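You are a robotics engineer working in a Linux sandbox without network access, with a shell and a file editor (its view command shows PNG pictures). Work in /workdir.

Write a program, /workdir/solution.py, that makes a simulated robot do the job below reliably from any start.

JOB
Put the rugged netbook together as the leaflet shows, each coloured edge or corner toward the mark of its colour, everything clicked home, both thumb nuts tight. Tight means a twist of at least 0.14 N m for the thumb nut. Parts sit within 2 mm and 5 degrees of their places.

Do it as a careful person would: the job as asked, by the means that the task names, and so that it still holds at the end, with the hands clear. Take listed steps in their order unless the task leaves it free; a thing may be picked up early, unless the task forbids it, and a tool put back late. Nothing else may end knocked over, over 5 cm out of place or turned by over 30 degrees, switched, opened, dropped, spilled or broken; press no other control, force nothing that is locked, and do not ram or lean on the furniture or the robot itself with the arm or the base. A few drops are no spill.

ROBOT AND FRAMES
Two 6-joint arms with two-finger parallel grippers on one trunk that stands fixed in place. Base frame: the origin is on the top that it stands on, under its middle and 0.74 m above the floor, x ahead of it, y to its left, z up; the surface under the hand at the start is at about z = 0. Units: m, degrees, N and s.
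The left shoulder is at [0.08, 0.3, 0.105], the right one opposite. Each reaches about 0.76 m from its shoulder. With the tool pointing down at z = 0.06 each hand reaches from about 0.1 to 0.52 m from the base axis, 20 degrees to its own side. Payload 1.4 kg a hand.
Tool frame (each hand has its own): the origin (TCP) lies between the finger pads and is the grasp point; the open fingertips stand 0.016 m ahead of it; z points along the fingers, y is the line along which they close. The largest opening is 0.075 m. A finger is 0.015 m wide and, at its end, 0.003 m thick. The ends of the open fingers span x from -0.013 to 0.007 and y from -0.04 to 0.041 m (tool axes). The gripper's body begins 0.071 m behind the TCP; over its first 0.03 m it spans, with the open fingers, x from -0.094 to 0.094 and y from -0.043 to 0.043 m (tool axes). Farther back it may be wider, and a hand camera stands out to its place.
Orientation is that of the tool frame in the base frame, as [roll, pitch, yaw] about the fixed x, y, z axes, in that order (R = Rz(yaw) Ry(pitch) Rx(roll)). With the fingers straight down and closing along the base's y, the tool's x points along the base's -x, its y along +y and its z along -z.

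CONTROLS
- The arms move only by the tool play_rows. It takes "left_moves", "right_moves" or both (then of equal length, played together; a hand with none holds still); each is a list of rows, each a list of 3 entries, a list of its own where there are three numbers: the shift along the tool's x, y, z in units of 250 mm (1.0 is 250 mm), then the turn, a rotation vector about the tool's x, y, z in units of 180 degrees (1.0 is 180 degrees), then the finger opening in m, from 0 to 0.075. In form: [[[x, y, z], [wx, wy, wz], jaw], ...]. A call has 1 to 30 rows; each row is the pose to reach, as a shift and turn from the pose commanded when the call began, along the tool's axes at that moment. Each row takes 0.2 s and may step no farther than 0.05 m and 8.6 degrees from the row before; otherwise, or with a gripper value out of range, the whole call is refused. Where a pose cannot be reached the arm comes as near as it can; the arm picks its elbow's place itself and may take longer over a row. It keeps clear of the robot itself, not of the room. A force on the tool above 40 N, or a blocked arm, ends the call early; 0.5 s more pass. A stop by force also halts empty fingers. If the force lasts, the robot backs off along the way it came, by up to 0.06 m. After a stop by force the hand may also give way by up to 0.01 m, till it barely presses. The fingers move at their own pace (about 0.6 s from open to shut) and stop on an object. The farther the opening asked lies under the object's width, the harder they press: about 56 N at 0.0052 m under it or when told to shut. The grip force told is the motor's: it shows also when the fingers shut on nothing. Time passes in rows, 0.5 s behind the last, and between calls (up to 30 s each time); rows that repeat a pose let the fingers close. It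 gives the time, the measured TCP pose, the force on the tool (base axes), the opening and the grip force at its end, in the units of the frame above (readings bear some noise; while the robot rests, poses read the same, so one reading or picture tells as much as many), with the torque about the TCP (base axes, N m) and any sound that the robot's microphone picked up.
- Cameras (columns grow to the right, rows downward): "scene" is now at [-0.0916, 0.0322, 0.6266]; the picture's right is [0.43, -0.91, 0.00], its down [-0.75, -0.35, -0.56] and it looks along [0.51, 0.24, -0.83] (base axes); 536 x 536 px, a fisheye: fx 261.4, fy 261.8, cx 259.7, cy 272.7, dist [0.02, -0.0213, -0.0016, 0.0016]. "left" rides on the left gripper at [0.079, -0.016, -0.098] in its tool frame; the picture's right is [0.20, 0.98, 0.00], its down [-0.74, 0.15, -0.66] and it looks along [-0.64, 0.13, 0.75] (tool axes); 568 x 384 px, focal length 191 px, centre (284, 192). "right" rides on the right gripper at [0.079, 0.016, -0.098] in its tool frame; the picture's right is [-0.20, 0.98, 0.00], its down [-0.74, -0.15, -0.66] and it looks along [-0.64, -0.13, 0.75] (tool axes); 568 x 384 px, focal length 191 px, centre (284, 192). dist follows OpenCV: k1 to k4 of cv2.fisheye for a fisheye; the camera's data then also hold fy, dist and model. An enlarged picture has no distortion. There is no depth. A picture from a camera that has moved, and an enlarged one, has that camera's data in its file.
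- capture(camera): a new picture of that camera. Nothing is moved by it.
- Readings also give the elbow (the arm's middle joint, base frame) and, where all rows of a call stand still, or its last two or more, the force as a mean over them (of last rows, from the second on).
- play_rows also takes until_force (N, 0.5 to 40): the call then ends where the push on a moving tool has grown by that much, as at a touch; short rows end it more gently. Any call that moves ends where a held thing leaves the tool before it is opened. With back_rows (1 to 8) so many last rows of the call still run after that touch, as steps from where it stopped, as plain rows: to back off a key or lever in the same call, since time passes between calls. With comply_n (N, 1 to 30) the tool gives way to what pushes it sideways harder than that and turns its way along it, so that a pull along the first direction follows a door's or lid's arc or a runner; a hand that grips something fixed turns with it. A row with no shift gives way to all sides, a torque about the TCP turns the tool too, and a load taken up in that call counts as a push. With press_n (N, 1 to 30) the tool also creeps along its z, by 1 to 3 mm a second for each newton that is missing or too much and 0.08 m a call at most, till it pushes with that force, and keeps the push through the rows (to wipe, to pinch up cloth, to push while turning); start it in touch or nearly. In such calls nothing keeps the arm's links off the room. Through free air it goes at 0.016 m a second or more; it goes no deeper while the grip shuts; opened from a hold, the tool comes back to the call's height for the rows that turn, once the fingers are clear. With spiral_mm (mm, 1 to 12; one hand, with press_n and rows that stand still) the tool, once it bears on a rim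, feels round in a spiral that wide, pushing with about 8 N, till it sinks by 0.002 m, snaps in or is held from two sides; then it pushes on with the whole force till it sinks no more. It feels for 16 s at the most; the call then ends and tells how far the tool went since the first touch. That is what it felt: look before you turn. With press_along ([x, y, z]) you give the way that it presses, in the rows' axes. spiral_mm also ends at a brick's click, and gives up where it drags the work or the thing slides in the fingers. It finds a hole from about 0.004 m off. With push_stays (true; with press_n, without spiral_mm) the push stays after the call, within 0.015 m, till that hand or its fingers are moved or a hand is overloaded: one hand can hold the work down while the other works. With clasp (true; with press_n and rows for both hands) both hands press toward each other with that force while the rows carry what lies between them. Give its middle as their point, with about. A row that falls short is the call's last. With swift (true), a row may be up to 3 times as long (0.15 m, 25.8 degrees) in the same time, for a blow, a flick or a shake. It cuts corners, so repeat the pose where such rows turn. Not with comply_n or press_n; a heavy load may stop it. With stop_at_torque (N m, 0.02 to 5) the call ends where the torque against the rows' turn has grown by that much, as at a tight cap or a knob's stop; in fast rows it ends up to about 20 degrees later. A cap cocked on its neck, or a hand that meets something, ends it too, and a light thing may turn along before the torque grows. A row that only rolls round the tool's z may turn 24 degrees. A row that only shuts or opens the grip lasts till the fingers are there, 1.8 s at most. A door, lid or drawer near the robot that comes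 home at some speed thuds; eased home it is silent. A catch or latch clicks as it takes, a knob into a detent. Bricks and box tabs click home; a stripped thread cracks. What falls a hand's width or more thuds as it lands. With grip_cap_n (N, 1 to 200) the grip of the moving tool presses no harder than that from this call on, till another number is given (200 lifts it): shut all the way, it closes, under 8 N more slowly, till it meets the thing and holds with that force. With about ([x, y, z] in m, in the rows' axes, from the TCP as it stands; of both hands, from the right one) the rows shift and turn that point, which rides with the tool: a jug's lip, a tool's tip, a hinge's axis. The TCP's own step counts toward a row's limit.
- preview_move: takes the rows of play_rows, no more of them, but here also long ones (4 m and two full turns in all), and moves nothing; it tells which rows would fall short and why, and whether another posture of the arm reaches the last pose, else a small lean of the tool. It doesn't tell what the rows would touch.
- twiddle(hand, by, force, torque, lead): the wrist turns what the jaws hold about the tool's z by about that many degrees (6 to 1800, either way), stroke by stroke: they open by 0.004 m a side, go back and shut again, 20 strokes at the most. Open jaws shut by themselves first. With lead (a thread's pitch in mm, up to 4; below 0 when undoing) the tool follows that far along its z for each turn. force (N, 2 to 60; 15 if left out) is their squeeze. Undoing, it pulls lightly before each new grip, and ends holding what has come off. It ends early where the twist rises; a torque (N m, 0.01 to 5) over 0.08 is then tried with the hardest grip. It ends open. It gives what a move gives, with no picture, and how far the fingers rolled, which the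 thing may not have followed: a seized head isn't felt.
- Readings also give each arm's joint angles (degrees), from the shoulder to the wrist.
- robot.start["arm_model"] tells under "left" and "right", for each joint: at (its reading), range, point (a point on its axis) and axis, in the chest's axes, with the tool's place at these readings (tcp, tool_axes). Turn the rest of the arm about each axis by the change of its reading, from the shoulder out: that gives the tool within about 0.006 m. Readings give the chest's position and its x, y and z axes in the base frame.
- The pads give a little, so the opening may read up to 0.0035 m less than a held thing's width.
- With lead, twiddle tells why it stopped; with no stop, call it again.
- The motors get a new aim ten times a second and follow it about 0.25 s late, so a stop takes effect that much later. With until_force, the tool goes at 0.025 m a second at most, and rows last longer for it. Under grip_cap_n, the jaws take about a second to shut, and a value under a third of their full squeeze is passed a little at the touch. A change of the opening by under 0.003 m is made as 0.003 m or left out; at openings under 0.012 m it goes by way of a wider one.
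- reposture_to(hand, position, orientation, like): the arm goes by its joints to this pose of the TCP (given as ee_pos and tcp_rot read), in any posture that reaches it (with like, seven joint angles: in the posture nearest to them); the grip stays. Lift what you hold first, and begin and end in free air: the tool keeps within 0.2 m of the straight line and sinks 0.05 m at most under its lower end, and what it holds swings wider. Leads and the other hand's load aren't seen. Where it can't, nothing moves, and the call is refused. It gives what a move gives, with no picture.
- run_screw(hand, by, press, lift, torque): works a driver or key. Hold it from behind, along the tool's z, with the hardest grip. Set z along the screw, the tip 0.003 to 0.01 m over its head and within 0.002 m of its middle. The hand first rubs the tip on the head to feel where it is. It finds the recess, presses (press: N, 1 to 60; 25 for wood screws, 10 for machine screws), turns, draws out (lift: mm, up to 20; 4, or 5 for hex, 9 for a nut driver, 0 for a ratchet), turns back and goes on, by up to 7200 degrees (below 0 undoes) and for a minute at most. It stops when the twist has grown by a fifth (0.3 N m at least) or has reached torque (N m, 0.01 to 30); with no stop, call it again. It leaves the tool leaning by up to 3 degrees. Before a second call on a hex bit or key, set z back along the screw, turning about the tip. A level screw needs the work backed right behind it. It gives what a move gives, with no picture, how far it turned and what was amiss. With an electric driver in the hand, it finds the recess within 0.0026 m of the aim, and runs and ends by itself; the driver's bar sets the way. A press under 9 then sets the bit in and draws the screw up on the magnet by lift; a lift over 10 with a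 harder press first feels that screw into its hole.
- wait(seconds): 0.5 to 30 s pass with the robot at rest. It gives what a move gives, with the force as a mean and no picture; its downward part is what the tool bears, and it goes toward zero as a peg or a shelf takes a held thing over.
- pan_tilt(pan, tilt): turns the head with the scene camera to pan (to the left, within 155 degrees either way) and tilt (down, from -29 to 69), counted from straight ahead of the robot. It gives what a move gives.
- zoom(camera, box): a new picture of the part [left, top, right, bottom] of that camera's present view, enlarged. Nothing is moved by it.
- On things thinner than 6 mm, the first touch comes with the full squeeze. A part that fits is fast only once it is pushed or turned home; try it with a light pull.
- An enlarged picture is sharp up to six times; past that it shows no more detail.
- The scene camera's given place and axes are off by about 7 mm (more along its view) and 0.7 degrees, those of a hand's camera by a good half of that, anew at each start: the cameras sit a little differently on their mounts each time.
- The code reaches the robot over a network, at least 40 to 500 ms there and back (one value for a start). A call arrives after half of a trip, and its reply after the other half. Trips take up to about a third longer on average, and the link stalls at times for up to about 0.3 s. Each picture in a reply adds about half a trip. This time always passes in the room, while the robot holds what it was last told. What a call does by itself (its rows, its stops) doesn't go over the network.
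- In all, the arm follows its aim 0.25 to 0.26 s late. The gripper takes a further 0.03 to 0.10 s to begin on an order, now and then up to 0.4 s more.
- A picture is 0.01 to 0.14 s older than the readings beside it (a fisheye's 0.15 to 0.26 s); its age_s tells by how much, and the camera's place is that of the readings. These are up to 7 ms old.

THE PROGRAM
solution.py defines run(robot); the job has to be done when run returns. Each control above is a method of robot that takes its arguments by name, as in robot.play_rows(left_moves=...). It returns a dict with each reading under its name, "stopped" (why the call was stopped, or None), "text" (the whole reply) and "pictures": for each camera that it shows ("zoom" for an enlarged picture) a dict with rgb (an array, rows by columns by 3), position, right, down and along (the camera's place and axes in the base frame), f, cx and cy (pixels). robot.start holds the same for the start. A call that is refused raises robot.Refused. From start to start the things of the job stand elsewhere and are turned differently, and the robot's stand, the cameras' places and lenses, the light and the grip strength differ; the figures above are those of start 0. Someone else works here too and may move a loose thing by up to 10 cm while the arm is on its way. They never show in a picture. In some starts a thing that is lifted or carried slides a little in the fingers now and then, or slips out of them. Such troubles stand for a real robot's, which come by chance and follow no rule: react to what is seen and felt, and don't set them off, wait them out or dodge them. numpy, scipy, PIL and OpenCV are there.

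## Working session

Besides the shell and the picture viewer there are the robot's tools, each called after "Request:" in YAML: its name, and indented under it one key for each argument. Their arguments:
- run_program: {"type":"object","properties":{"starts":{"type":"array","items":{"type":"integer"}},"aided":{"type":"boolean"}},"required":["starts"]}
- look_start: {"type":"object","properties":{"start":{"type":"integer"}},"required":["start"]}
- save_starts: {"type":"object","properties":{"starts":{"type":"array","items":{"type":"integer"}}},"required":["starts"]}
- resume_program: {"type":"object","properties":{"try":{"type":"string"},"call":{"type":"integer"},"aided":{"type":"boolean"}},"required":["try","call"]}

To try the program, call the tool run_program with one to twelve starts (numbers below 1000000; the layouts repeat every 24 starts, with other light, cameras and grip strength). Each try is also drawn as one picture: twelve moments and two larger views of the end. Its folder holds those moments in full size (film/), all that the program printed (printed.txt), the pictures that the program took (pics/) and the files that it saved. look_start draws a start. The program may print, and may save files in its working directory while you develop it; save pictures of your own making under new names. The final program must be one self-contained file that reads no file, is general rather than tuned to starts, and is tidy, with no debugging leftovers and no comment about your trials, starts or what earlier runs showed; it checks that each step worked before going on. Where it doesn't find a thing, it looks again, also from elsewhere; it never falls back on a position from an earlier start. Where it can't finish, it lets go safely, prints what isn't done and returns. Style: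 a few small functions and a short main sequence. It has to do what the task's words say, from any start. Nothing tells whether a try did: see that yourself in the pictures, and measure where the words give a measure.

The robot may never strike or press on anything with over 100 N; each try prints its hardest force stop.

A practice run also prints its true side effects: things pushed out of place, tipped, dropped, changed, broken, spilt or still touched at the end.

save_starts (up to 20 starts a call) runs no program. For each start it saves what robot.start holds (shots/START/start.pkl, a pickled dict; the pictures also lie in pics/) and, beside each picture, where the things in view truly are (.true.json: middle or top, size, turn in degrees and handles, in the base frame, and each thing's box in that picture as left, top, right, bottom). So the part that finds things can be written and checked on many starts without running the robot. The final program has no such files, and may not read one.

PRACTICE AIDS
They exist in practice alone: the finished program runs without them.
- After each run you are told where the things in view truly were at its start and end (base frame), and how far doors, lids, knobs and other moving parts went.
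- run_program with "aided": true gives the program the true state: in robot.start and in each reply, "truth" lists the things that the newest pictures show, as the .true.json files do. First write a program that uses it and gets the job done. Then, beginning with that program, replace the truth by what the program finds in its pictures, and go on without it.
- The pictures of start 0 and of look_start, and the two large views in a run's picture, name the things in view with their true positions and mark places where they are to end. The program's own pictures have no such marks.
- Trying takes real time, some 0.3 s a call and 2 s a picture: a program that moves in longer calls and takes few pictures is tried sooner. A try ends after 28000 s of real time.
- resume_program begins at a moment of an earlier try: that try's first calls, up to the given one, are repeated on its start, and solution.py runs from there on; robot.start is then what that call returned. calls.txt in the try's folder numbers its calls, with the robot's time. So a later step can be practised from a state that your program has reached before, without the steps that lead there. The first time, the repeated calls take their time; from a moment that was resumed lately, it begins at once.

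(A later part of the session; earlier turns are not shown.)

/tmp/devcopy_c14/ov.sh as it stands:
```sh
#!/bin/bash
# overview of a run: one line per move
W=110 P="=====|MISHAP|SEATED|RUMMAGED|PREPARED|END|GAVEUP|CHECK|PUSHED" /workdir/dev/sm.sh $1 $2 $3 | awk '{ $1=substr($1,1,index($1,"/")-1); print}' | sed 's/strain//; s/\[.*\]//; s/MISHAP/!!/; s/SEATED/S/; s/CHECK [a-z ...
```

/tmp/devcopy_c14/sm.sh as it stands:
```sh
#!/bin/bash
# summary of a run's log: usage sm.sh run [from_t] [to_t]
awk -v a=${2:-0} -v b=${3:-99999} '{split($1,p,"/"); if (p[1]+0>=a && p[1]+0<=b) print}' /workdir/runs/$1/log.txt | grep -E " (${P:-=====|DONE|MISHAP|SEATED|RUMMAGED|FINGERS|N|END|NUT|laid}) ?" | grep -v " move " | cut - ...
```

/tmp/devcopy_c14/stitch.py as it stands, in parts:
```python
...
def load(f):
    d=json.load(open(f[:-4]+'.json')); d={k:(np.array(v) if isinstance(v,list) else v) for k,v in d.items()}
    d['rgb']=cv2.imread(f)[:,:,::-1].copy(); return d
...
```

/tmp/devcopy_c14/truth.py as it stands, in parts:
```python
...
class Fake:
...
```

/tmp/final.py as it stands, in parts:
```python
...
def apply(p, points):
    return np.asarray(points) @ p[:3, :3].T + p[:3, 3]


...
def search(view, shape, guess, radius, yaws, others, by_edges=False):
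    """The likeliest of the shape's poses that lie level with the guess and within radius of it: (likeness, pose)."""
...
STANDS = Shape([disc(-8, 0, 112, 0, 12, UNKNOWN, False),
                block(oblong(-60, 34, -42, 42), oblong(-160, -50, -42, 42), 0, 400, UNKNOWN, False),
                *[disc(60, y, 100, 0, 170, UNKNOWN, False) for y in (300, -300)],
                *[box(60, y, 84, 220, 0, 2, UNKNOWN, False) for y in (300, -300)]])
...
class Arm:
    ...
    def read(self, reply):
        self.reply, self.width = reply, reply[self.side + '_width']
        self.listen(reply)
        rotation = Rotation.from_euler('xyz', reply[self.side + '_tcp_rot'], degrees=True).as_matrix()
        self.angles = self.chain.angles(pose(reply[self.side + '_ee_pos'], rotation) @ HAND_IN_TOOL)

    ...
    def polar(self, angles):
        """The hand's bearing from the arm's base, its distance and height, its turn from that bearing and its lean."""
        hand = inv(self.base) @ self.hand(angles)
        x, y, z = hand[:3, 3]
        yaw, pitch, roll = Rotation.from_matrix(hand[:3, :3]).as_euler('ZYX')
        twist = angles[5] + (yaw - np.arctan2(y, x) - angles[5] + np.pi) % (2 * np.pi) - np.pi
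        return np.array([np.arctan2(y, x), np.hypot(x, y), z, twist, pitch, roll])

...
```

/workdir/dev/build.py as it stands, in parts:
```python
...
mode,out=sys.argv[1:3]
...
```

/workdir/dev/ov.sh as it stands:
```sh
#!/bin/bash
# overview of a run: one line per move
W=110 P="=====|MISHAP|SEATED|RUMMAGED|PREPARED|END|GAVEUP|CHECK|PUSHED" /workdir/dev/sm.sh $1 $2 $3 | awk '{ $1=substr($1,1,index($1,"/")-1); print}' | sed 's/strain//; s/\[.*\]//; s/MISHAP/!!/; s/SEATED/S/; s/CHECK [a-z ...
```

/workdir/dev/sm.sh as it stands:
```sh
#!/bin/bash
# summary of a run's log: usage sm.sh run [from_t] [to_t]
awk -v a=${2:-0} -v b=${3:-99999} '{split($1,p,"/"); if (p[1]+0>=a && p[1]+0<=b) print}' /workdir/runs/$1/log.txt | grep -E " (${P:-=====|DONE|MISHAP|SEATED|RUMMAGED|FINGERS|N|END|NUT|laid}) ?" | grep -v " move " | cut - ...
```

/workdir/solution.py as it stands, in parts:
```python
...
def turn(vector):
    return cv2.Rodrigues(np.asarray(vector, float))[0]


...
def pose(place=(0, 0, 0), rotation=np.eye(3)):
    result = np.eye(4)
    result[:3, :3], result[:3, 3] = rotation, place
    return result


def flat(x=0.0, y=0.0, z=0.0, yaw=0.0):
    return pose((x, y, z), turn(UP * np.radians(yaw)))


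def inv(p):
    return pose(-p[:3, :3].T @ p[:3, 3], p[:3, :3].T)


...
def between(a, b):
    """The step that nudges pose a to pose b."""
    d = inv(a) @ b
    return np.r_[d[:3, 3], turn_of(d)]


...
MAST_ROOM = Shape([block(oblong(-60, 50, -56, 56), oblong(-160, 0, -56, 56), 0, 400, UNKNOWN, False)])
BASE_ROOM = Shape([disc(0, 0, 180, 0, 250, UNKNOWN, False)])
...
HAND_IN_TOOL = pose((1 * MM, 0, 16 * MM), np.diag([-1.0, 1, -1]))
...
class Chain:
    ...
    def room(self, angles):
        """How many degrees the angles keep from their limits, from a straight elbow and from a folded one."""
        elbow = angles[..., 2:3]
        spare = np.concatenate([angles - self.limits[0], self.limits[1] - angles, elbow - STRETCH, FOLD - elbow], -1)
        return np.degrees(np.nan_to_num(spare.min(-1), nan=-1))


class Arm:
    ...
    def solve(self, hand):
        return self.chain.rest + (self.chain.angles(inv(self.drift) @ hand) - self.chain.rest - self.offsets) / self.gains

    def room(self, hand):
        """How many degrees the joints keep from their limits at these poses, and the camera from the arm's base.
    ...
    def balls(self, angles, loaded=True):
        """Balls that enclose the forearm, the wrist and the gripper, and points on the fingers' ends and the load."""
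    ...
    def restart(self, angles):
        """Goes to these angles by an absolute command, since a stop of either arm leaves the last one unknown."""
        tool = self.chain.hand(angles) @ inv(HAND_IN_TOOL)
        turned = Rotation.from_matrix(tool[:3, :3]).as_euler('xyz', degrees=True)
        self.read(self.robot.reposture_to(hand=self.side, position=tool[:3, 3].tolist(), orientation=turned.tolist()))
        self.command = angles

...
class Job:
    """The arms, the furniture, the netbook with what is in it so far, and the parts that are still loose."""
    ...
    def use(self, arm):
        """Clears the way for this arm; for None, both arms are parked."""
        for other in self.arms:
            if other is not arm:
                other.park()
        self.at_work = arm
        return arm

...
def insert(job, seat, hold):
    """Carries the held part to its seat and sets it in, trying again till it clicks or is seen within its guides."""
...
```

Request:
run_program:
  starts: [43,25,42,30]

```text
start 43: the program ran to its end; ended at 3353 s after 1296 calls; force stops 0; side effects: none; picture: runs/031_start43/film.png
truly, at the start (base frame, m): processor middle [0.189, -0.015, 0.014], turned 0.0 degrees; blower fan middle [0.507, 0.461, 0.006], turned -102.0 degrees; copper heat sink middle [0.365, -0.165, 0.007], turned -93.0 degrees; slim disk middle [0.431, 0.216, 0.005], turned -19.0 degrees; charging inlet middle [0.408, 0.039, 0.006], turned 57.0 degrees; speaker middle [0.578, -0.111, 0.006], turned -113.0 degrees; speaker middle [0.449, -0.044, 0.006], turned -118.0 degrees; service cover middle [0.127, 0.562, 0.006], turned 133.0 degrees; spring clip middle [0.204, -0.2, 0.014], turned -30.0 degrees; blue memory board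 middle [0.256, -0.035, 0.014], turned -90.0 degrees; blue memory board middle [0.256, -0.14, 0.014], turned -90.0 degrees; wireless card middle [0.189, -0.085, 0.014], turned -90.0 degrees; coin cell middle [0.189, -0.145, 0.014], turned -90.0 degrees; thumb nut middle [0.181, -0.275, 0.005], turned 63.0 degrees; thumb nut middle [0.022, -0.179, 0.005], turned -90.0 degrees; netbook battery middle [0.37, 0.5, 0.01], turned -87.0 degrees
truly, at the end (base frame, m): service cover middle [0.239, 0.2, 0.044], turned -90.0 degrees; thumb nut middle [0.307, 0.164, 0.045], turned 23.0 degrees; thumb nut middle [0.022, -0.179, 0.005], turned -90.0 degrees; netbook battery middle [0.346, 0.2, 0.03], turned -90.0 degrees; rubber foot middle [0.355, 0.063, 0.045], turned -86.0 degrees; rubber foot middle [0.172, 0.338, 0.045], turned 63.0 degrees; rubber foot middle [0.171, 0.064, 0.045], turned -94.0 degrees; rugged netbook middle [0.264, 0.2, 0.025], turned -90.0 degrees
the fingers didn't close on the heat sink as they should
the left arm was stopped: stopped in row 13 (left hand): the held thing left the tool; the commanded pose is now the measured one
the fingers didn't close on the heat sink as they should
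the right arm was stopped: right hand out of reach, approached as far as the arm can
the right arm was stopped: right hand out of reach, approached as far as the arm can
the left arm was stopped: left hand out of reach, approached as far as the arm can
the right arm was stopped: right hand out of reach, approached as far as the arm can
the left arm was stopped: left hand out of reach, approached as far as the arm can
the right arm was stopped: right hand out of reach, approached as far as the arm can
the left arm was stopped: left hand out of reach, approached as far as the arm can
the right arm was stopped: right hand out of reach, approached as far as the arm can
GAVEUP nut
the battery doesn't lie in its seat
the fingers didn't close on the battery as they should
the fingers didn't close on the battery as they should
the fingers didn't close on the battery as they should
the fingers didn't close on the battery as they should

start 25: the program ran to its end; ended at 3268 s after 1328 calls; force stops 0; side effects: none; picture: runs/031_start25/film.png
truly, at the start (base frame, m): processor middle [0.231, -0.007, 0.014], turned -2.0 degrees; blower fan middle [0.438, 0.353, 0.006], turned -165.0 degrees; copper heat sink middle [0.461, -0.166, 0.005], turned -173.0 degrees; slim disk middle [0.445, 0.236, 0.005], turned -1.0 degrees; charging inlet middle [0.415, 0.134, 0.006], turned 32.0 degrees; speaker middle [0.494, -0.053, 0.006], turned -147.0 degrees; speaker middle [0.439, 0.075, 0.006], turned 102.0 degrees; service cover middle [0.096, 0.549, 0.006], turned -132.0 degrees; spring clip middle [0.24, -0.193, 0.014], turned -32.0 degrees; blue memory board middle [0.297, -0.03, 0.014], turned -92.0 degrees; blue memory board middle [0.294,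 -0.135, 0.014], turned -92.0 degrees; wireless card middle [0.229, -0.077, 0.014], turned -92.0 degrees; thumb nut middle [0.215, -0.322, 0.005], turned -86.0 degrees; thumb nut middle [0.299, -0.301, 0.005], turned 121.0 degrees; netbook battery middle [0.384, 0.547, 0.01], turned -90.0 degrees; rubber foot middle [0.276, 0.394, 0.007], turned -93.0 degrees
truly, at the end (base frame, m): service cover middle [0.241, 0.2, 0.044], turned -91.0 degrees; thumb nut middle [0.171, 0.164, 0.045], turned 49.0 degrees; thumb nut middle [0.308, 0.164, 0.045], turned -144.0 degrees; netbook battery middle [0.349, 0.2, 0.03], turned -90.0 degrees; rubber foot middle [0.357, 0.063, 0.045], turned -22.0 degrees; rubber foot middle [0.173, 0.063, 0.045], turned -85.0 degrees; rubber foot middle [0.173, 0.337, 0.045], turned 149.0 degrees; rugged netbook middle [0.265, 0.2, 0.025], turned -90.0 degrees; leaflet middle [0.589, 0.203, 0.133], turned -90.0 degrees
the fingers didn't close on the heat sink as they should
the left arm was stopped: left hand out of reach, approached as far as the arm can

start 42: the program ran to its end; ended at 2817 s after 1244 calls; force stops 0; side effects: none; picture: runs/031_start42/film.png
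truly, at the start (base frame, m): processor middle [0.232, -0.052, 0.014], turned -3.0 degrees; copper heat sink middle [0.492, -0.225, 0.003], turned -138.0 degrees; slim disk middle [0.475, 0.11, 0.005], turned -12.0 degrees; speaker middle [0.463, -0.049, 0.006], turned -119.0 degrees; speaker middle [0.487, 0.329, 0.006], turned 179.0 degrees; service cover middle [0.21, 0.517, 0.006], turned 76.0 degrees; spring clip middle [0.236, -0.237, 0.014], turned -34.0 degrees; blue memory board middle [0.298, -0.076, 0.014], turned -93.0 degrees; blue memory board middle [0.292, -0.181, 0.014], turned -93.0 degrees; wireless card middle [0.228, -0.122, 0.014], turned -93.0 degrees; coin cell middle [0.225, -0.182, 0.014], turned -93.0 degrees; thumb nut middle [0.318, -0.317, 0.005], turned 77.0 degrees; thumb nut middle [0.226, -0.327, 0.005], turned -11.0 degrees; netbook battery middle [0.411, 0.432, 0.01], turned -91.0 degrees; rubber foot middle [0.451, 0.292, 0.007], turned -58.0 degrees; rubber foot middle [0.359, 0.571, 0.007], turned 113.0 degrees
truly, at the end (base frame, m): service cover middle [0.29, 0.15, 0.044], turned -90.0 degrees; thumb nut middle [0.358, 0.114, 0.045], turned 67.0 degrees; thumb nut middle [0.221, 0.113, 0.045], turned -41.0 degrees; netbook battery middle [0.399, 0.15, 0.031], turned -90.0 degrees; rubber foot middle [0.408, 0.013, 0.045], turned -116.0 degrees; rubber foot middle [0.224, 0.012, 0.045], turned -136.0 degrees; rugged netbook middle [0.315, 0.15, 0.025], turned -90.0 degrees
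the fingers didn't close on the heat sink as they should
the foot doesn't lie in its seat

start 30: the program ran to its end; ended at 2777 s after 1229 calls; force stops 0; side effects: none; picture: runs/031_start30/film.png
truly, at the start (base frame, m): processor middle [0.239, -0.215, 0.014], turned 0.0 degrees; blower fan middle [0.489, 0.157, 0.006], turned -81.0 degrees; copper heat sink middle [0.412, -0.337, 0.011], turned 102.0 degrees; slim disk middle [0.474, 0.012, 0.005], turned -168.0 degrees; charging inlet middle [0.475, -0.102, 0.006], turned 46.0 degrees; speaker middle [0.502, -0.292, 0.006], turned 42.0 degrees; speaker middle [0.289, -0.475, 0.006], turned 141.0 degrees; service cover middle [0.242, 0.397, 0.006], turned -91.0 degrees; spring clip middle [0.254, -0.4, 0.014], turned -30.0 degrees; blue memory board middle [0.306, -0.235, 0.014], turned -90.0 degrees; blue memory board middle [0.306, -0.34, 0.014], turned -90.0 degrees; wireless card middle [0.239, -0.285, 0.014], turned -90.0 degrees; thumb nut middle [0.612, -0.34, 0.005], turned -28.0 degrees; thumb nut middle [0.493, -0.189, 0.005], turned -3.0 degrees; netbook battery middle [0.45, 0.308, 0.01], turned 89.0 degrees; rubber foot middle [0.534, 0.306, 0.007], turned -117.0 degrees
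truly, at the end (base frame, m): service cover middle [0.289, -0.002, 0.044], turned -90.0 degrees; thumb nut middle [0.221, -0.038, 0.045], turned 20.0 degrees; netbook battery middle [0.397, -0.001, 0.03], turned -90.0 degrees; rubber foot middle [0.224, -0.139, 0.045], turned 168.0 degrees; rubber foot middle [0.222, 0.135, 0.045], turned -173.0 degrees; rubber foot middle [0.408, -0.138, 0.045], turned -82.0 degrees
the foot doesn't lie in its seat
```

```bash
cd /workdir/dev && X=330 ./ov.sh 031_start43
```

```text
122 PREPARED 
122 fan left 50.0 3.2 4.3 lean 5.0|S 0 0.5 0.3 7.0|C 0.4 -0.3 0.1 +
224 processor left 35.0 1.4 3.1 lean 0.0|S 0 0.4 0.0 2.7|C 0.3 0.3 0.5 +
278 heat sink right 40.0 1.4 1.7 lean 0.0|!! the fingers didn't close on the heat sink as they sho
335 heat sink right 7.5 3.9 4.3 lean 0.0
388 heat sink left 40.0 2.6 3.0 lean 0.0|!! the held thing left the tool; the comm|RUMMAGED afar heat sink 1.3 -61.4|RUMMAGED heat sink 1.3 
488 heat sink left 60.0 2.3 5.2 lean 0.0
544 heat sink left 60.0 1.3 5.2 lean 0.0|!! the fingers didn't close on the heat sink as they sho|RUMMAGED afar heat sink 1.3 -51.7|RUMMAGED heat sink 1.3 
621 heat sink left 7.5 4.0 5.2 lean 5.0|S 0 1.4 8.8 9.4|S 1 1.8 6.6 9.4|S 2 5.3 5.8 9.4|S 3 2.3 1.2 9.4|C 1.9 1.3 0.6 +|P -1.4 -|C 0.8 -0.0 0.4 +
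864 clip right 10.8 1.9 1.8 lean 0.0
925 clip left 10.8 1.8 2.4 lean 0.0|S 0 0.8 0.6 1.9|C 0.9 2.9 1.4 +|P 1.3 +
1000 coin cell left 20.0 2.5 6.4 lean 15.0|S 0 1.9 -0.9 -0.7|S 1 1.3 0.2 -0.7|C 0.3 0.7 0.2 +|P 0.5 +
1102 wireless card left 30.0 3.5 5.8 lean 20.0
1117 wireless card left 26.9 2.5 5.8 lean 10.0|S 0 0.3 0.3 0.7|C 0.3 2.3 0.5 +|P 0.4 +
1185 memory left 29.9 1.4 2.8 lean 0.0|S 0 0.2 0.7 1.5|C 0.2 2.2 2.0 +|P 1.2 +
1254 memory right 29.9 1.4 1.8 lean 0.0
1316 memory left 29.9 1.8 3.3 lean 0.0|S 0 0.6 0.6 1.5|C 0.5 2.0 1.7 +|P 1.2 +
1396 speaker right 56.0 2.7 3.0 lean 10.0
1457 speaker left 15.8 4.4 7.1 lean 25.0|S 0 0.3 0.4 8.0|C 0.2 -0.8 0.5 +
1535 speaker right 56.0 8.9 8.1 lean 30.0
1608 speaker left 56.0 4.2 3.6 lean 15.0|S 0 0.4 0.3 8.0|C 0.4 -0.7 0.5 +
1672 inlet right 13.6 3.9 1.9 lean 5.0
1742 inlet left 13.6 1.8 2.8 lean 0.0|S 0 0.4 1.0 3.2|C 0.5 1.2 1.0 +|P -0.0 -|C 0.2 0.3 1.6 +
1829 disk left 54.0 1.5 2.2 lean 0.0|S 0 0.6 1.7 4.7|C 0.5 -0.0 0.2 +
1883 cover left 13.0 1.4 1.4 lean 0.0|S 0 1.0 0.8 10.0|C 1.3 0.0 0.1 +
1953 nut right 19.6 5.0 4.3 lean 20.0|S 0 0.0 0.6 4.0
2414 nut right 19.6 6.7 4.7 lean 25.0|!! right hand out of reach, approached as far as the ar
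2453 nut right 19.6 13.4 4.7 lean 25.0|!! right hand out of reach, approached as far as the ar
2493 nut left 19.6 10.9 9.4 lean 40.0|!! left hand out of reach, approached as far as the arm
2536 nut right 19.6 18.9 3.8 lean 20.0|!! right hand out of reach, approached as far as the ar
2586 nut left 19.6 17.4 9.4 lean 40.0|!! left hand out of reach, approached as far as the arm
2626 nut right 19.6 25.4 3.8 lean 20.0|!! right hand out of reach, approached as far as the ar
2668 nut left 19.6 29.5 3.4 lean 20.0|!! left hand out of reach, approached as far as the arm
2719 nut right 19.6 31.9 3.8 lean 20.0|!! right hand out of reach, approached as far as the ar|GAVEUP nut
2764 battery left 47.4 1.4 2.7 lean 0.0|S 0 1.4 1.8 12.3|C 0.9 9.1 4.6 -|P 3.3 -|C 4.7 9.0 4.4 -|!! the battery doesn't lie in its seat
2844 battery left 47.4 5.2 6.1 lean 0.0|!! the fingers didn't close on the battery as they shou
2888 battery left 47.4 11.7 2.3 lean 0.0|!! the fingers didn't close on the battery as they shou
2936 battery left 47.4 15.2 2.3 lean 0.0|!! the fingers didn't close on the battery as they shou
2983 battery left 47.4 21.9 2.3 lean 0.0|!! the fingers didn't close on the battery as they shou
3025 foot left 18.0 1.5 3.8 lean 5.0|S 0 0.5 0.3 3.1
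3088 foot left 18.0 1.4 1.7 lean 0.0|S 0 1.1 -0.1 3.1
3149 foot left 18.0 5.0 3.9 lean 20.0|S 0 0.6 1.8 3.1
3225 foot left 18.0 9.4 7.6 lean 30.0
3282 foot left 18.0 2.0 1.8 lean 5.0|S 0 0.8 0.5 3.1|END
```

```bash
cd /workdir/dev && for r in 031_start25 031_start42 031_start30; do echo == $r; X=300 ./ov.sh $r | grep -E "!!|RUMM|S 2|END" ; done
```

```text
== 031_start25
295 heat sink right 60.0 2.3 2.8 lean 10.0|!! the fingers didn't close on the heat sink as they sho|RUMMAGED afar heat sink 1.3 179.0|RUMMAGED heat sink 1.3 
483 heat sink left 40.0 2.5 3.0 lean 0.0|!! left hand out of reach, approached as far as the arm 
799 wireless card left 30.0 6.1 6.6 lean 25.0|S 0 1.9 -0.1 -0.3|S 1 1.7 0.7 -0.3|S 2 0.7 1.2 -0.3|C 0.7 3.1 0.2 +|P 0.9 +
1692 nut right 19.6 2.4 4.8 lean 15.0|S 0 4.2 5.5 4.0|S 1 4.6 5.4 4.0|S 2 0.8 0.7 4.0
2255 nut right 19.6 2.5 3.0 lean 5.0|S 0 2.7 4.6 4.0|S 1 4.3 4.4 4.0|S 2 7.0 4.9 4.0|S 3 1.3 2.4 4.0
3186 foot left 18.0 4.1 2.7 lean 15.0|S 0 0.6 -0.4 3.1|END
== 031_start42
339 heat sink right 60.0 1.5 2.7 lean 0.0|!! the fingers didn't close on the heat sink as they sho
2355 foot left 18.0 1.4 2.4 lean 0.0|S 0 0.2 2.1 3.1|C 2.9 2.9 22.8 -|P 4.4 -|C 3.1 2.7 23.2 -|P 4.3 -|C 2.9 3.3 23.2 -|!! the foot doesn't lie in its seat
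2719 foot left 18.0 2.4 1.8 lean 0.0|S 0 1.4 3.0 3.1|S 1 1.4 0.5 3.1|END
== 031_start30
1174 nut right 19.6 1.6 1.6 lean 0.0|S 0 2.8 4.2 4.0|S 1 2.4 4.0 4.0|S 2 4.4 4.5 4.0|S 3 3.5 4.4 4.0|S 4 0.8 0.7 4.0
2350 foot left 18.0 1.5 1.9 lean 5.0|S 0 0.6 0.0 3.1|C 4.1 0.0 0.5 -|!! the foot doesn't lie in its seat
2706 foot right 18.0 1.7 1.9 lean 5.0|S 0 1.2 -1.3 3.1|END
```

```bash
cd /workdir/dev && python3 - <<'EOF'
import re
for run in ('031_start43','031_start25'):
    T=open(f'/workdir/runs/{run}/texts.txt').read().split('\n\n')
    for i,t in enumerate(T):
        if 'out of reach' in t:
            side='left' if 'left hand out of reach' in t else 'right'
            g=lambda k:re.search(side+'_'+k+r': (.*)',t)[1].replace(' ','')
            print(run[-2:],re.search(r'\bt: ([\d.]+)',t)[1],side,g('ee_pos'),g('tcp_rot'),g('joint angles'),g('elbow'),g('width'))
            print('    ',[l for l in t.split('\n') if 'out of reach' in l][0][:330])
EOF
awk '{split($1,p,"/"); if (p[1]+0>=2414 && p[1]+0<=2540) print}' ../runs/031_start43/log.txt | cut -c1-150 | sed 's/, /,/g; s/  */ /g' | grep -v " pic " | head -50
```

```text
43 2439.6 right [0.0231,-0.1802,0.0794] [177.4,-27.1,-133.3] [76.5,-4.8,0.0,130.1,77.4,74.6,27.3] [0.0591,-0.3019,0.368] 0.0437
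     right hand out of reach, approached as far as the arm can: row 30 (row 30: the arm would meet the robot's body; short by 0.003 m and 0.0 degrees)
43 2479.6 right [0.0235,-0.1786,0.0799] [177.4,-26.9,-133.8] [76.4,-4.9,0.0,129.9,77.4,74.6,27.7] [0.059,-0.3018,0.368] 0.0437
     right hand out of reach, approached as far as the arm can: row 1 (row 1: the arm would meet the robot's body; short by 0.014 m and 0.0 degrees)
43 2519.3 left [0.0769,-0.1603,0.0704] [179.8,-39.4,-143.9] [71.0,29.2,0.0,96.1,41.4,52.6,111.6] [0.108,0.1589,0.3359] 0.0433
     left hand out of reach, approached as far as the arm can: row 2 (row 2: the arm would meet the robot's body; short by 0.024 m and 3.0 degrees)
43 2571.9 right [0.0239,-0.1811,0.0815] [177.5,-21.9,-133.3] [78.2,-9.9,0.0,131.0,76.5,76.6,29.8] [0.055,-0.3248,0.3652] 0.0437
     right hand out of reach, approached as far as the arm can: row 2 (row 2: the arm would meet the robot's body; short by 0.015 m and 0.0 degrees)
43 2608.8 left [0.0766,-0.1584,0.0704] [179.5,-39.5,-143.6] [71.0,28.9,0.0,96.6,41.3,52.5,111.7] [0.1081,0.1601,0.336] 0.0433
     left hand out of reach, approached as far as the arm can: row 2 (row 2: the arm would meet the robot's body; short by 0.024 m and 3.0 degrees)
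43 2654.5 right [0.0238,-0.1811,0.0808] [177.9,-21.9,-133.3] [78.5,-9.7,0.0,131.1,76.4,76.8,30.1] [0.0551,-0.324,0.3649] 0.0437
     right hand out of reach, approached as far as the arm can: row 2 (row 2: the arm would meet the robot's body; short by 0.015 m and 0.0 degrees)
43 2701.2 left [0.0508,-0.1571,0.0729] [179.9,-19.9,-146.8] [79.7,30.0,0.0,84.3,57.8,71.7,114.2] [0.0871,0.15,0.3339] 0.0433
     left hand out of reach, approached as far as the arm can: row 6 (row 6: the arm would meet the robot's body; short by 0.021 m and 2.0 degrees)
43 2750.8 right [0.0232,-0.1821,0.0812] [177.6,-22.0,-133.3] [78.4,-10.0,0.0,131.2,76.5,76.6,30.0] [0.055,-0.3252,0.3649] 0.0437
     right hand out of reach, approached as far as the arm can: row 2 (row 2: the arm would meet the robot's body; short by 0.015 m and 0.0 degrees)
25 508.0 left [0.0968,0.0088,0.0366] [-178.4,0.5,90.0] [82.9,17.0,0.0,105.4,57.4,88.4,-7.1] [0.0721,0.2041,0.358] 0.0578
     left hand out of reach, approached as far as the arm can: row 3 (row 3: the arm would meet the robot's body; short by 0.003 m and 0.0 degrees)
2414/3195 move left 0 [-26.41,11.93,87.85,-100.12,-0.32,18.61] [0.0,-0.94,-3.69,4.6,0.0,0.0] [-0.11,-0.16,-0.25,-0.12,0.06,0.11] [0.0,
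2414/3197 register 0.92 [-2.46 -2.62 1.34 -0.45 -0.19 -0.33]
2414/3198 inspect nut 0.94 [-0.08 -0.4 -0.11 0.1 0.04 -0. ]
2414/3198 misfit [-0.08 -0.4 -0.11 0.1 0.04 -0. ]
2414/3198 NUT 2 0.41 -0.11
2414/3198 DONE nut 6
2414/3203 direct nut 12 62 11.47
2414/3206 ===== nut right 19.60 strain 6.76 4.72 lean 25.00
2414/3206 route 119.42 8
2427/3217 move left 1 [-10.04,11.54,80.09,-91.64,-0.0,0.04] [16.26,-0.6,-7.84,8.26,0.32,-18.42] [-0.01,0.24,-0.15,0.21,-0.2,0.11] [1.0,
2430/3221 move left 0 [0.0,-40.0,85.0,-135.0,0.0,-0.07] [10.03,-51.31,4.76,-43.16,-0.2,0.0] [0.24,1.1,0.1,-1.04,0.16,0.05] [1.0,-1.0,
2432/3224 route 0.14 25
2439.6 REPLY {'right hand out of reach,approached as far as the arm can': "row 30 (row 30: the arm would meet the robot's body; short by 0.003 m and 
2440/3232 MISHAP the right arm was stopped: right hand out of reach,approached as far as the arm can
2440/3234 route -0.38 24
2450/3243 move right 1 [9.99,11.55,80.08,-91.63,0.0,0.01] [-66.48,16.47,-35.74,-4.13,-15.44,27.05] [-0.04,0.27,-0.13,-0.04,0.2,0.04] [-
2453/3246 move right 0 [0.0,-40.0,85.0,-135.0,0.0,-0.03] [-10.03,-51.27,4.79,-43.42,0.2,0.0] [0.23,0.72,0.15,-0.97,-0.63,-0.04] [-1.0,
2453/3257 sight 0.91
2453/3257 netbook [0.28 0.67 0. 0. 0. 0.05]
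2453/3262 direct nut 10 64 18.12
2453/3264 ===== nut right 19.60 strain 13.42 4.70 lean 25.00
2471/3277 route 0.14 25
2479.6 REPLY {'right hand out of reach,approached as far as the arm can': "row 1 (row 1: the arm would meet the robot's body; short by 0.014 m and 0.
2481/3287 MISHAP the right arm was stopped: right hand out of reach,approached as far as the arm can
2481/3288 route 0.48 24
2490/3296 move right 1 [9.99,11.55,80.08,-91.63,0.0,0.01] [-66.28,16.49,-35.54,-4.03,-15.54,27.75] [0.12,0.35,-0.38,0.24,0.2,0.08] [-1.
2493/3300 move right 0 [0.0,-40.0,85.0,-135.0,0.0,-0.08] [-9.88,-51.2,4.54,-43.14,0.2,0.0] [0.18,0.84,-0.09,-0.55,-0.68,-0.05] [-1.0,-
2493/3309 sight 0.92
2493/3309 netbook [0.27 0.67 0. 0. 0. 0.05]
2493/3311 direct nut 10 64 20.42
2493/3316 ===== nut left 19.60 strain 10.95 9.46 lean 40.00
2510/3329 route 2.39 29
2519.3 REPLY {'left hand out of reach,approached as far as the arm can': "row 2 (row 2: the arm would meet the robot's body; short by 0.024 m and 3.0
2520/3339 MISHAP the left arm was stopped: left hand out of reach,approached as far as the arm can
2524/3342 move left 0 [-71.12,27.02,78.13,-117.45,-37.46,111.62] [0.0,-2.05,-4.08,6.1,0.0,0.0] [-0.08,-0.06,-0.09,-0.15,-0.02,0.14] [0.
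2524/3342 route 22.55 27
2533/3351 move left 1 [-9.99,11.54,80.09,-91.64,0.0,-0.01] [61.05,-15.54,1.87,25.66,37.43,-111.49] [0.03,-0.1,0.43,-0.13,-0.3,0.17] [1.
2536/3354 move left 0 [0.0,-40.0,85.0,-135.0,0.0,0.0] [10.03,-51.65,5.34,-43.49,-0.3,0.17] [-0.2,0.82,-0.12,-0.62,0.6,-0.05] [1.0,-1.0
2536/3364 sight 0.92
2536/3364 netbook [0.31 0.63 0. 0. 0. 0.04]
2536/3368 direct nut 10 64 24.62
2536/3372 direct nut 22 64 22.79
2536/3375 direct nut 34 64 22.79
2536/3380 ===== nut right 19.60 strain 18.90 3.89 lean 20.00
```

```bash
cd /workdir/dev && awk '{split($1,p,"/"); if (p[1]+0>=2790 && p[1]+0<=3026) print}' ../runs/031_start43/log.txt | grep -vE " (pic|move|align|route|TRUE|trim|register|pressed) " | cut -c1-130 | sed 's/, /,/g; s/  */ /g' | head -70; grep -n "heard" ../runs/031_start43/texts.txt | tail -12 | cut -c1-120
```

```text
2791/3668 regauge 1.00 [-1.14 -0.07 -0.13 0.05 0.19 0.23]
2795/3675 regauge 0.96 [-0.37 -0.03 -0.02 0.01 -0.07 0.02]
2801/3688 tipped [-5.03 3.77 -2.38 0.22 3.93 0.17] [0.61,0.11,-1.09]
2804/3693 tipped [ 0.86 1.9 -1.82 -0.18 3.03 0.29] [-3.03,5.49,-3.32]
2805/3696 tipped [ 0.72 3.07 -4. 0.32 1.69 -0.19] [4.29,1.13,-0.84]
2807/3699 tipped [ 1.13 2.75 -8.51 0.12 0.26 -0.17] [0.7,2.51,0.72]
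2808/3703 tipped [-1.36 1.41 -9.21 0.42 0.15 0.03] [5.49,-1.48,-1.03]
2808/3703 touch 3.08 depth 12.30
2810/3706 sunk 0.47
2810/3708 regauge 0.97 [ 0.87 -0.11 0.27 0. 0.31 0.04]
2810/3708 misfit [0.26 1.33 1.37 0.65 0.7 0.06]
2810/3708 SEATED 0 1.40 1.82 12.30
2815/3720 push left 1.48 39.71 180.00
2815/3724 askew 0.49 0.97 [ -0.78 0.1 1.28 -15.48 0.38 -0.19]
2815/3724 inspect battery 0.97 [ -0.78 0.1 1.28 -15.48 0.38 -0.19]
2815/3725 misfit [ -0.78 0.1 6.28 -15.48 0.38 -0.19]
2815/3725 CHECK battery 0.90 9.10 4.60 False
2828/3739 PUSHED 3.30 [0.9 5.82 2.94 0.95 0.02 0.01] False
2831/3746 push left 1.48 39.75 180.00
2831/3749 inspect battery 0.89 [-0.06 -4.64 -1.2 0.81 0.62 0.31]
2831/3749 misfit [ -0.86 -4.69 6.36 -14.67 1.04 0.03]
2831/3749 CHECK battery 4.79 9.09 4.47 False
2831/3749 MISHAP the battery doesn't lie in its seat
2844/3768 sight 0.85
2844/3768 netbook [0.33 0.5 0. 0. 0. 0.07]
2844/3769 direct battery 26 33 11.39
2844/3771 ===== battery left 47.40 strain 5.27 6.12 lean 0.00
2862/3786 inspect battery 0.86 [ 1.38 -0.36 -0.38 -0.11 -2.1 -0.2 ]
2874.8 REPLY {'heard': 'snap'}
2875/3797 gripped [ 0.77 7.34 4.77 2.46 0.02 -0.52] 0.00 47.40 39.80
2875/3797 MISHAP the fingers didn't close on the battery as they should
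2888/3816 sight 0.85
2888/3816 netbook [0.27 0.42 0. 0. 0. 0.05]
2888/3816 direct battery 26 33 24.39
2888/3820 direct battery 128 33 24.39
2888/3823 direct battery 128 33 24.39
2888/3826 ===== battery left 47.40 strain 11.76 2.37 lean 0.00
2912/3842 askew 0.83 0.88 [-2.67 0.67 -0.73 -1.69 0.21 0.21]
2912/3842 inspect battery 0.83 [-2.71 0.39 0.72 -1. 0.79 0.38]
2924/3854 gripped [ 0.8 8.25 4.29 2.2 -0.03 -0.37] 0.00 47.40 45.30
2924/3854 MISHAP the fingers didn't close on the battery as they should
2936/3875 sight 0.85
2936/3875 netbook [ 0.32 0.24 0. 0. 0. -0.03]
2936/3876 direct battery 26 33 31.53
2936/3878 direct battery 120 33 31.53
2936/3880 direct battery 120 33 31.53
2936/3882 ===== battery left 47.40 strain 15.28 2.37 lean 0.00
2959/3902 askew 0.79 0.91 [-2.19 4.06 1.75 13.04 1.61 -0.46]
2959/3902 inspect battery 0.79 [ 0.18 1.28 1.44 0.17 1.5 -0.22]
2969/3912 gripped [-0.28 -4.56 1.12 -1.14 0.23 0.14] 0.00 47.40 40.40
2969/3912 MISHAP the fingers didn't close on the battery as they should
2983/3931 sight 0.85
2983/3931 netbook [0.31 0.32 0. 0. 0. 0.03]
2983/3931 direct battery 24 33 44.62
2983/3933 direct battery 118 33 44.62
2983/3935 direct battery 118 33 44.62
2983/3936 ===== battery left 47.40 strain 21.99 2.36 lean 0.00
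3003/3949 inspect battery 0.87 [-1.33 -1.48 -1.36 0.15 -0.89 -0.07]
3011/3958 gripped [-0.38 8.76 4.64 2.06 0.39 -0.61] 0.00 47.40 45.30
3011/3958 MISHAP the fingers didn't close on the battery as they should
3025/3976 sight 0.86
3025/3976 netbook [0.39 0.12 0. 0. 0. 0.01]
3025/3977 DONE battery 4
3025/3977 direct foot 36 18 5.39
3025/3977 direct foot 8 18 None
3025/3978 direct foot 36 18 5.36
3025/3979 direct foot 22 18 10.02
3025/3980 ===== foot left 18.00 strain 1.52 3.84 lean 5.00
6826:heard: snap
7877:heard: snap
8514:heard: snap
9207:heard: snap
10488:heard: snap
20831:heard: snap
22036:heard: snap
22549:heard: snap
23238:heard: snap
24251:heard: snap
```

```bash
cd /workdir/dev
cat > exp9.py <<'EOF'
import sys; sys.path.insert(0,'/workdir/dev')
from main import *
import pickle,time,re
def rows_for(arm,steps):
    origin=arm.chain.hand(arm.command)@inv(HAND_IN_TOOL)
    moves=[between(origin,arm.chain.hand(s)@inv(HAND_IN_TOOL)) for s in steps]
    return [[(m[:3]/.25).tolist(),(m[3:]/np.pi).tolist(),.044] for m in moves]
def run(robot):
    job=Job(robot); job.use(None); arm=job.arms[1]
    arm.jaw=.044; arm.restart(arm.ready)
    rng=np.random.default_rng(int(abs(robot.start['left_ee_pos'][2])*1e6)); out=[]; t0=time.time()
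    while time.time()-t0<200:
        r=rng.choice([rng.uniform(.09,.22),rng.uniform(.09,.5)]); z=rng.choice([.003,rng.uniform(0,.1)])
        hand=arm.base@flat(r,0,z,rng.uniform(-180,180))@pose(rotation=turn([0,np.radians(rng.uniform(-45,45)),0]))
        a=arm.solve(hand)
        if not arm.chain.room(a)>2: continue
        b=arm.balls(a)
        if (b[:-2,2]-b[:-2,3]).min()<0: continue
        first=a.copy(); first[0]=np.radians(35)
        heads=np.radians(np.linspace(35,112,21)[1:])
        steps=list(np.linspace(arm.ready,first,11)[1:])+[np.r_[h,a[1:]] for h in heads]
        try: reply=robot.preview_move(right_moves=rows_for(arm,steps))
        except robot.Refused as e: out.append((np.array(steps),'REFUSED '+str(e))); continue
        out.append((np.array(steps),reply['text']))
    pickle.dump((robot.start['arm_model'],out),open('prev.pkl','wb')); print(len(out)); print(out[0][1][:900])
EOF
cp exp9.py ../solution.py
```

```text
(no output)
```

Request:
run_program:
  starts: [0,1]
  aided: true

```text
start 0: the program ran to its end; ended at 38 s after 326 calls; force stops 0; side effects: none; picture: runs/032_start0/film.png
truly, at the start (base frame, m): processor middle [0.176, -0.091, 0.014], turned 7.0 degrees; blower fan middle [0.487, 0.285, 0.006], turned 106.0 degrees; copper heat sink middle [0.374, -0.286, 0.009], turned 82.0 degrees; slim disk middle [0.499, 0.421, 0.005], turned 0.0 degrees; charging inlet middle [0.479, -0.025, 0.006], turned -136.0 degrees; speaker middle [0.139, 0.057, 0.006], turned -3.0 degrees; speaker middle [0.468, 0.171, 0.006], turned 124.0 degrees; service cover middle [0.15, 0.533, 0.006], turned -101.0 degrees; spring clip middle [0.215, -0.272, 0.014], turned -23.0 degrees; blue memory board middle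 [0.245, -0.102, 0.014], turned -83.0 degrees; blue memory board middle [0.258, -0.206, 0.014], turned -83.0 degrees; wireless card middle [0.185, -0.16, 0.014], turned -83.0 degrees; coin cell middle [0.193, -0.22, 0.014], turned -83.0 degrees; netbook battery middle [0.416, 0.479, 0.01], turned -90.0 degrees; rubber foot middle [0.32, 0.336, 0.007], turned -8.0 degrees; rubber foot middle [0.66, 0.398, 0.007], turned -59.0 degrees
truly, at the end (base frame, m): processor middle [0.176, -0.091, 0.014], turned 7.0 degrees; blower fan middle [0.487, 0.285, 0.006], turned 106.0 degrees; copper heat sink middle [0.374, -0.286, 0.009], turned 82.0 degrees; slim disk middle [0.499, 0.421, 0.005], turned 0.0 degrees; charging inlet middle [0.479, -0.025, 0.006], turned -136.0 degrees; speaker middle [0.139, 0.057, 0.006], turned -3.0 degrees; speaker middle [0.468, 0.171, 0.006], turned 124.0 degrees; service cover middle [0.15, 0.533, 0.006], turned -101.0 degrees; spring clip middle [0.215, -0.272, 0.014], turned -23.0 degrees; blue memory board middle [0.245, -0.102, 0.014], turned -83.0 degrees; blue memory board middle [0.258, -0.206, 0.014], turned -83.0 degrees; wireless card middle [0.185, -0.16, 0.014], turned -83.0 degrees; coin cell middle [0.193, -0.22, 0.014], turned -83.0 degrees; thumb nut middle [0.527, -0.218, 0.005], turned -83.0 degrees; thumb nut middle [0.573, -0.216, 0.005], turned -85.0 degrees; netbook battery middle [0.416, 0.479, 0.01], turned -90.0 degrees
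321
right hand would fall short: row 24, 25, 26, 27, 28, 29 (row 24: the arm would meet the robot's body; short by 0.015 m and 4.0 degrees; another posture of the arm reaches the last pose)

start 1: the program ran to its end; ended at 76 s after 254 calls; force stops 0; side effects: none; picture: runs/032_start1/film.png
truly, at the start (base frame, m): processor middle [0.231, -0.007, 0.014], turned -2.0 degrees; blower fan middle [0.438, 0.353, 0.006], turned -165.0 degrees; copper heat sink middle [0.461, -0.166, 0.005], turned -173.0 degrees; slim disk middle [0.445, 0.236, 0.005], turned -1.0 degrees; charging inlet middle [0.415, 0.134, 0.006], turned 32.0 degrees; speaker middle [0.494, -0.053, 0.006], turned -147.0 degrees; speaker middle [0.439, 0.075, 0.006], turned 102.0 degrees; service cover middle [0.096, 0.549, 0.006], turned -132.0 degrees; spring clip middle [0.24, -0.193, 0.014], turned -32.0 degrees; blue memory board middle [0.297, -0.03, 0.014], turned -92.0 degrees; blue memory board middle [0.294, -0.135, 0.014], turned -92.0 degrees; wireless card middle [0.229, -0.077, 0.014], turned -92.0 degrees; coin cell middle [0.227, -0.137, 0.014], turned -92.0 degrees; thumb nut middle [0.215, -0.322, 0.005], turned -86.0 degrees; thumb nut middle [0.299, -0.301, 0.005], turned 121.0 degrees; netbook battery middle [0.384, 0.547, 0.01], turned -90.0 degrees
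truly, at the end (base frame, m): processor middle [0.231, -0.007, 0.014], turned -2.0 degrees; blower fan middle [0.438, 0.353, 0.006], turned -165.0 degrees; copper heat sink middle [0.461, -0.166, 0.005], turned -173.0 degrees; slim disk middle [0.445, 0.236, 0.005], turned -1.0 degrees; charging inlet middle [0.415, 0.134, 0.006], turned 32.0 degrees; speaker middle [0.494, -0.053, 0.006], turned -147.0 degrees; speaker middle [0.439, 0.075, 0.006], turned 102.0 degrees; service cover middle [0.096, 0.549, 0.006], turned -132.0 degrees; spring clip middle [0.24, -0.193, 0.014], turned -32.0 degrees; blue memory board middle [0.297, -0.03, 0.014], turned -92.0 degrees; blue memory board middle [0.294, -0.135, 0.014], turned -92.0 degrees; wireless card middle [0.229, -0.077, 0.014], turned -92.0 degrees; coin cell middle [0.227, -0.137, 0.014], turned -92.0 degrees; thumb nut middle [0.215, -0.322, 0.005], turned -86.0 degrees; thumb nut middle [0.299, -0.301, 0.005], turned 121.0 degrees; netbook battery middle [0.384, 0.547, 0.01], turned -90.0 degrees
249
right hand would fall short: row 27, 28, 29, 30 (row 27: the arm would meet the robot's body; short by 0.005 m and 1.0 degrees; no clear posture reaches the last pose from here; it does with the tool turned by [1.0, 14.0, 4.0] degrees about the base axes)
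```

```bash
cd /workdir/dev && cat > t_prev.py <<'EOF'
from off import *
from collections import Counter
job=Job(truth.Fake(0)); arm=job.arms[1]; arm.jaw=.044
D=[]; kinds=Counter()
for r in ('032_start0','032_start1'):
    for steps,text in pickle.load(open(f'/workdir/runs/{r}/prev.pkl','rb'))[1]:
        m=re.search(r'\(row (\d+): ([^;]*); short by ([\d.]+) m and ([\d.]+)',text)
        kinds[(m[2], int(m[1])<=10) if m else text[:50]]+=1
        if m and 'body' in m[2]:
            k=int(m[1])-1; a,b=(steps[k-1] if k else arm.ready),steps[k]
            step=np.linalg.norm(arm.chain.hand(a)[:3,3]-arm.chain.hand(b)[:3,3])
            D.append((k,b+(a-b)*min(float(m[3])/step,1)))
        elif not m and 'REFUSED' not in text: D.append((30,steps[-1]))
def gaps(a):
    b=arm.balls(a)
    g=[s.gaps(apply(inv(p),b[:,:3]))-b[:,3] for s,p in [(MAST_ROOM,np.eye(4)),(BASE_ROOM,flat(*arm.base[:2,3]*[1,-1])),(STANDS,np.eye(4))]]
    return np.array(g)
if __name__=='__main__':
    print(kinds)
    rows=[]
    for k,a in D:
        h=arm.hand(a); g=gaps(a); p=arm.polar(a)
        rows.append([k,p[1]*1e3,p[2]*1e3,np.degrees(a[0]),np.degrees(a[2]),np.degrees(a[5]),g[0].min()*1e3,g[0].argmin(),g[1].min()*1e3,g[1].argmin(),np.linalg.norm(apply(h,[-.082,0,.117])[:2]-arm.base[:2,3])*1e3])
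    R=np.array(rows); own=R[:,0]<10; free=R[:,0]==30; H=R[~own&~free]
    print('own',own.sum(),'free',free.sum(),'hit',len(H))
    mast=H[:,6]<H[:,8]
    print('mast gap at hit pct',np.percentile(H[mast,6],[0,5,25,50,75,90,95,99,100]).round())
    print('base gap at hit pct',np.percentile(H[~mast,8],[0,5,25,50,75,90,95,99,100]).round() if (~mast).any() else None)
    for b in np.unique(H[mast,7]): s=H[mast&(H[:,7]==b)]; print('ball',b,len(s),np.percentile(s[:,6],[0,25,50,75,100]).round())
    print('k r z head elbow roll mast ball base ball cam'); print(H[np.argsort(-np.minimum(H[:,6],H[:,8]))][:14].round().astype(int)); print(R[own][np.argsort(-R[own,10])][:8].round().astype(int))
EOF
python3 t_prev.py
```

```text
Counter({("the arm would meet the robot's body", False): 453, 'every row is in reach': 65, ("the arm would meet the robot's body", True): 32, ('joint 6 at its end (1 is at the shoulder)', False): 15, ('the arm would meet the other arm', False): 4, ('joint 4, 6 at its end (1 is at the shoulder)', False): 1})
own 32 free 65 hit 453
mast gap at hit pct [-90. -55. -34. -21.  -2.  10.  43.  76. 111.]
base gap at hit pct [-38. -34. -15.   3.  13.  22.  25.  27.  27.]
ball 0.0 1 [6. 6. 6. 6. 6.]
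ball 2.0 11 [-90. -85. -77. -52. -29.]
ball 3.0 8 [-80. -61. -35. -22. -14.]
ball 4.0 23 [-61. -48. -35. -28.   7.]
ball 5.0 30 [-68. -35. -27. -22.   6.]
ball 6.0 121 [-56. -36. -24.  -8. 111.]
ball 7.0 63 [-31. -12.  -2.   6.  80.]
ball 8.0 6 [-4. -0.  4. 37. 62.]
ball 9.0 55 [-47. -21.  -6.   2.  16.]
ball 10.0 11 [-41. -24. -18. -11.  43.]
ball 12.0 55 [-56. -35. -26.  -6. 102.]
ball 13.0 35 [-69. -50. -32. -16.   9.]
ball 14.0 5 [-68. -16. -15.  -0.   5.]
ball 17.0 1 [-11. -11. -11. -11. -11.]
ball 18.0 1 [8. 8. 8. 8. 8.]
k r z head elbow roll mast ball base ball cam
[[ 10 118  69  36 124  68 111   6 387   6 145]
 [ 10 119  62  36 126 -54 102  12 363  12 105]
 [ 10 133  63  35 127 -93  86  12 358  12 141]
 [ 10 116  69  36 123 -45  80   7 348  12 121]
 [ 12 103  55  44 111 -13  76   7 310   4 121]
 [ 10 110   4  37 123 -24  75   7 342   6 111]
 [ 12 115  17  45 115 -18  69   7 308   4 127]
 [ 12 126   3  43 123 -29  68   7 322   6 123]
 [ 16 102  13  60 115  13  65   6 237   4 115]
 [ 12 144   3  45 123 -37  64  12 312   7 142]
 [ 16 107   3  60 119  18  64   6 248   4 111]
 [ 29 125  62 109 124  81  62   8 328   8 158]
 [ 17  99  44  62 127 -25  58   6 322   9  61]
 [ 25 127  80  93 119  97  58   6 322   8 170]]
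[[  9 141  54  34 127 -78  40  12 306  12 172]
 [  9 119  83  34 121  94 106  10 382  10 172]
 [  8 122  88  32 120 -90  57  12 314  12 171]
 [  8 112  85  32 119  79 109   6 381  10 147]
 [  9 147   4  34 126 -39  65  12 331  12 145]
 [  9 132  65  34 125 -92  90  12 362  12 138]
 [  9 132 105  33 123  58 120   4 398   4 137]
 [  8 112  88  32 119  60 109   6 385   9 119]]
```

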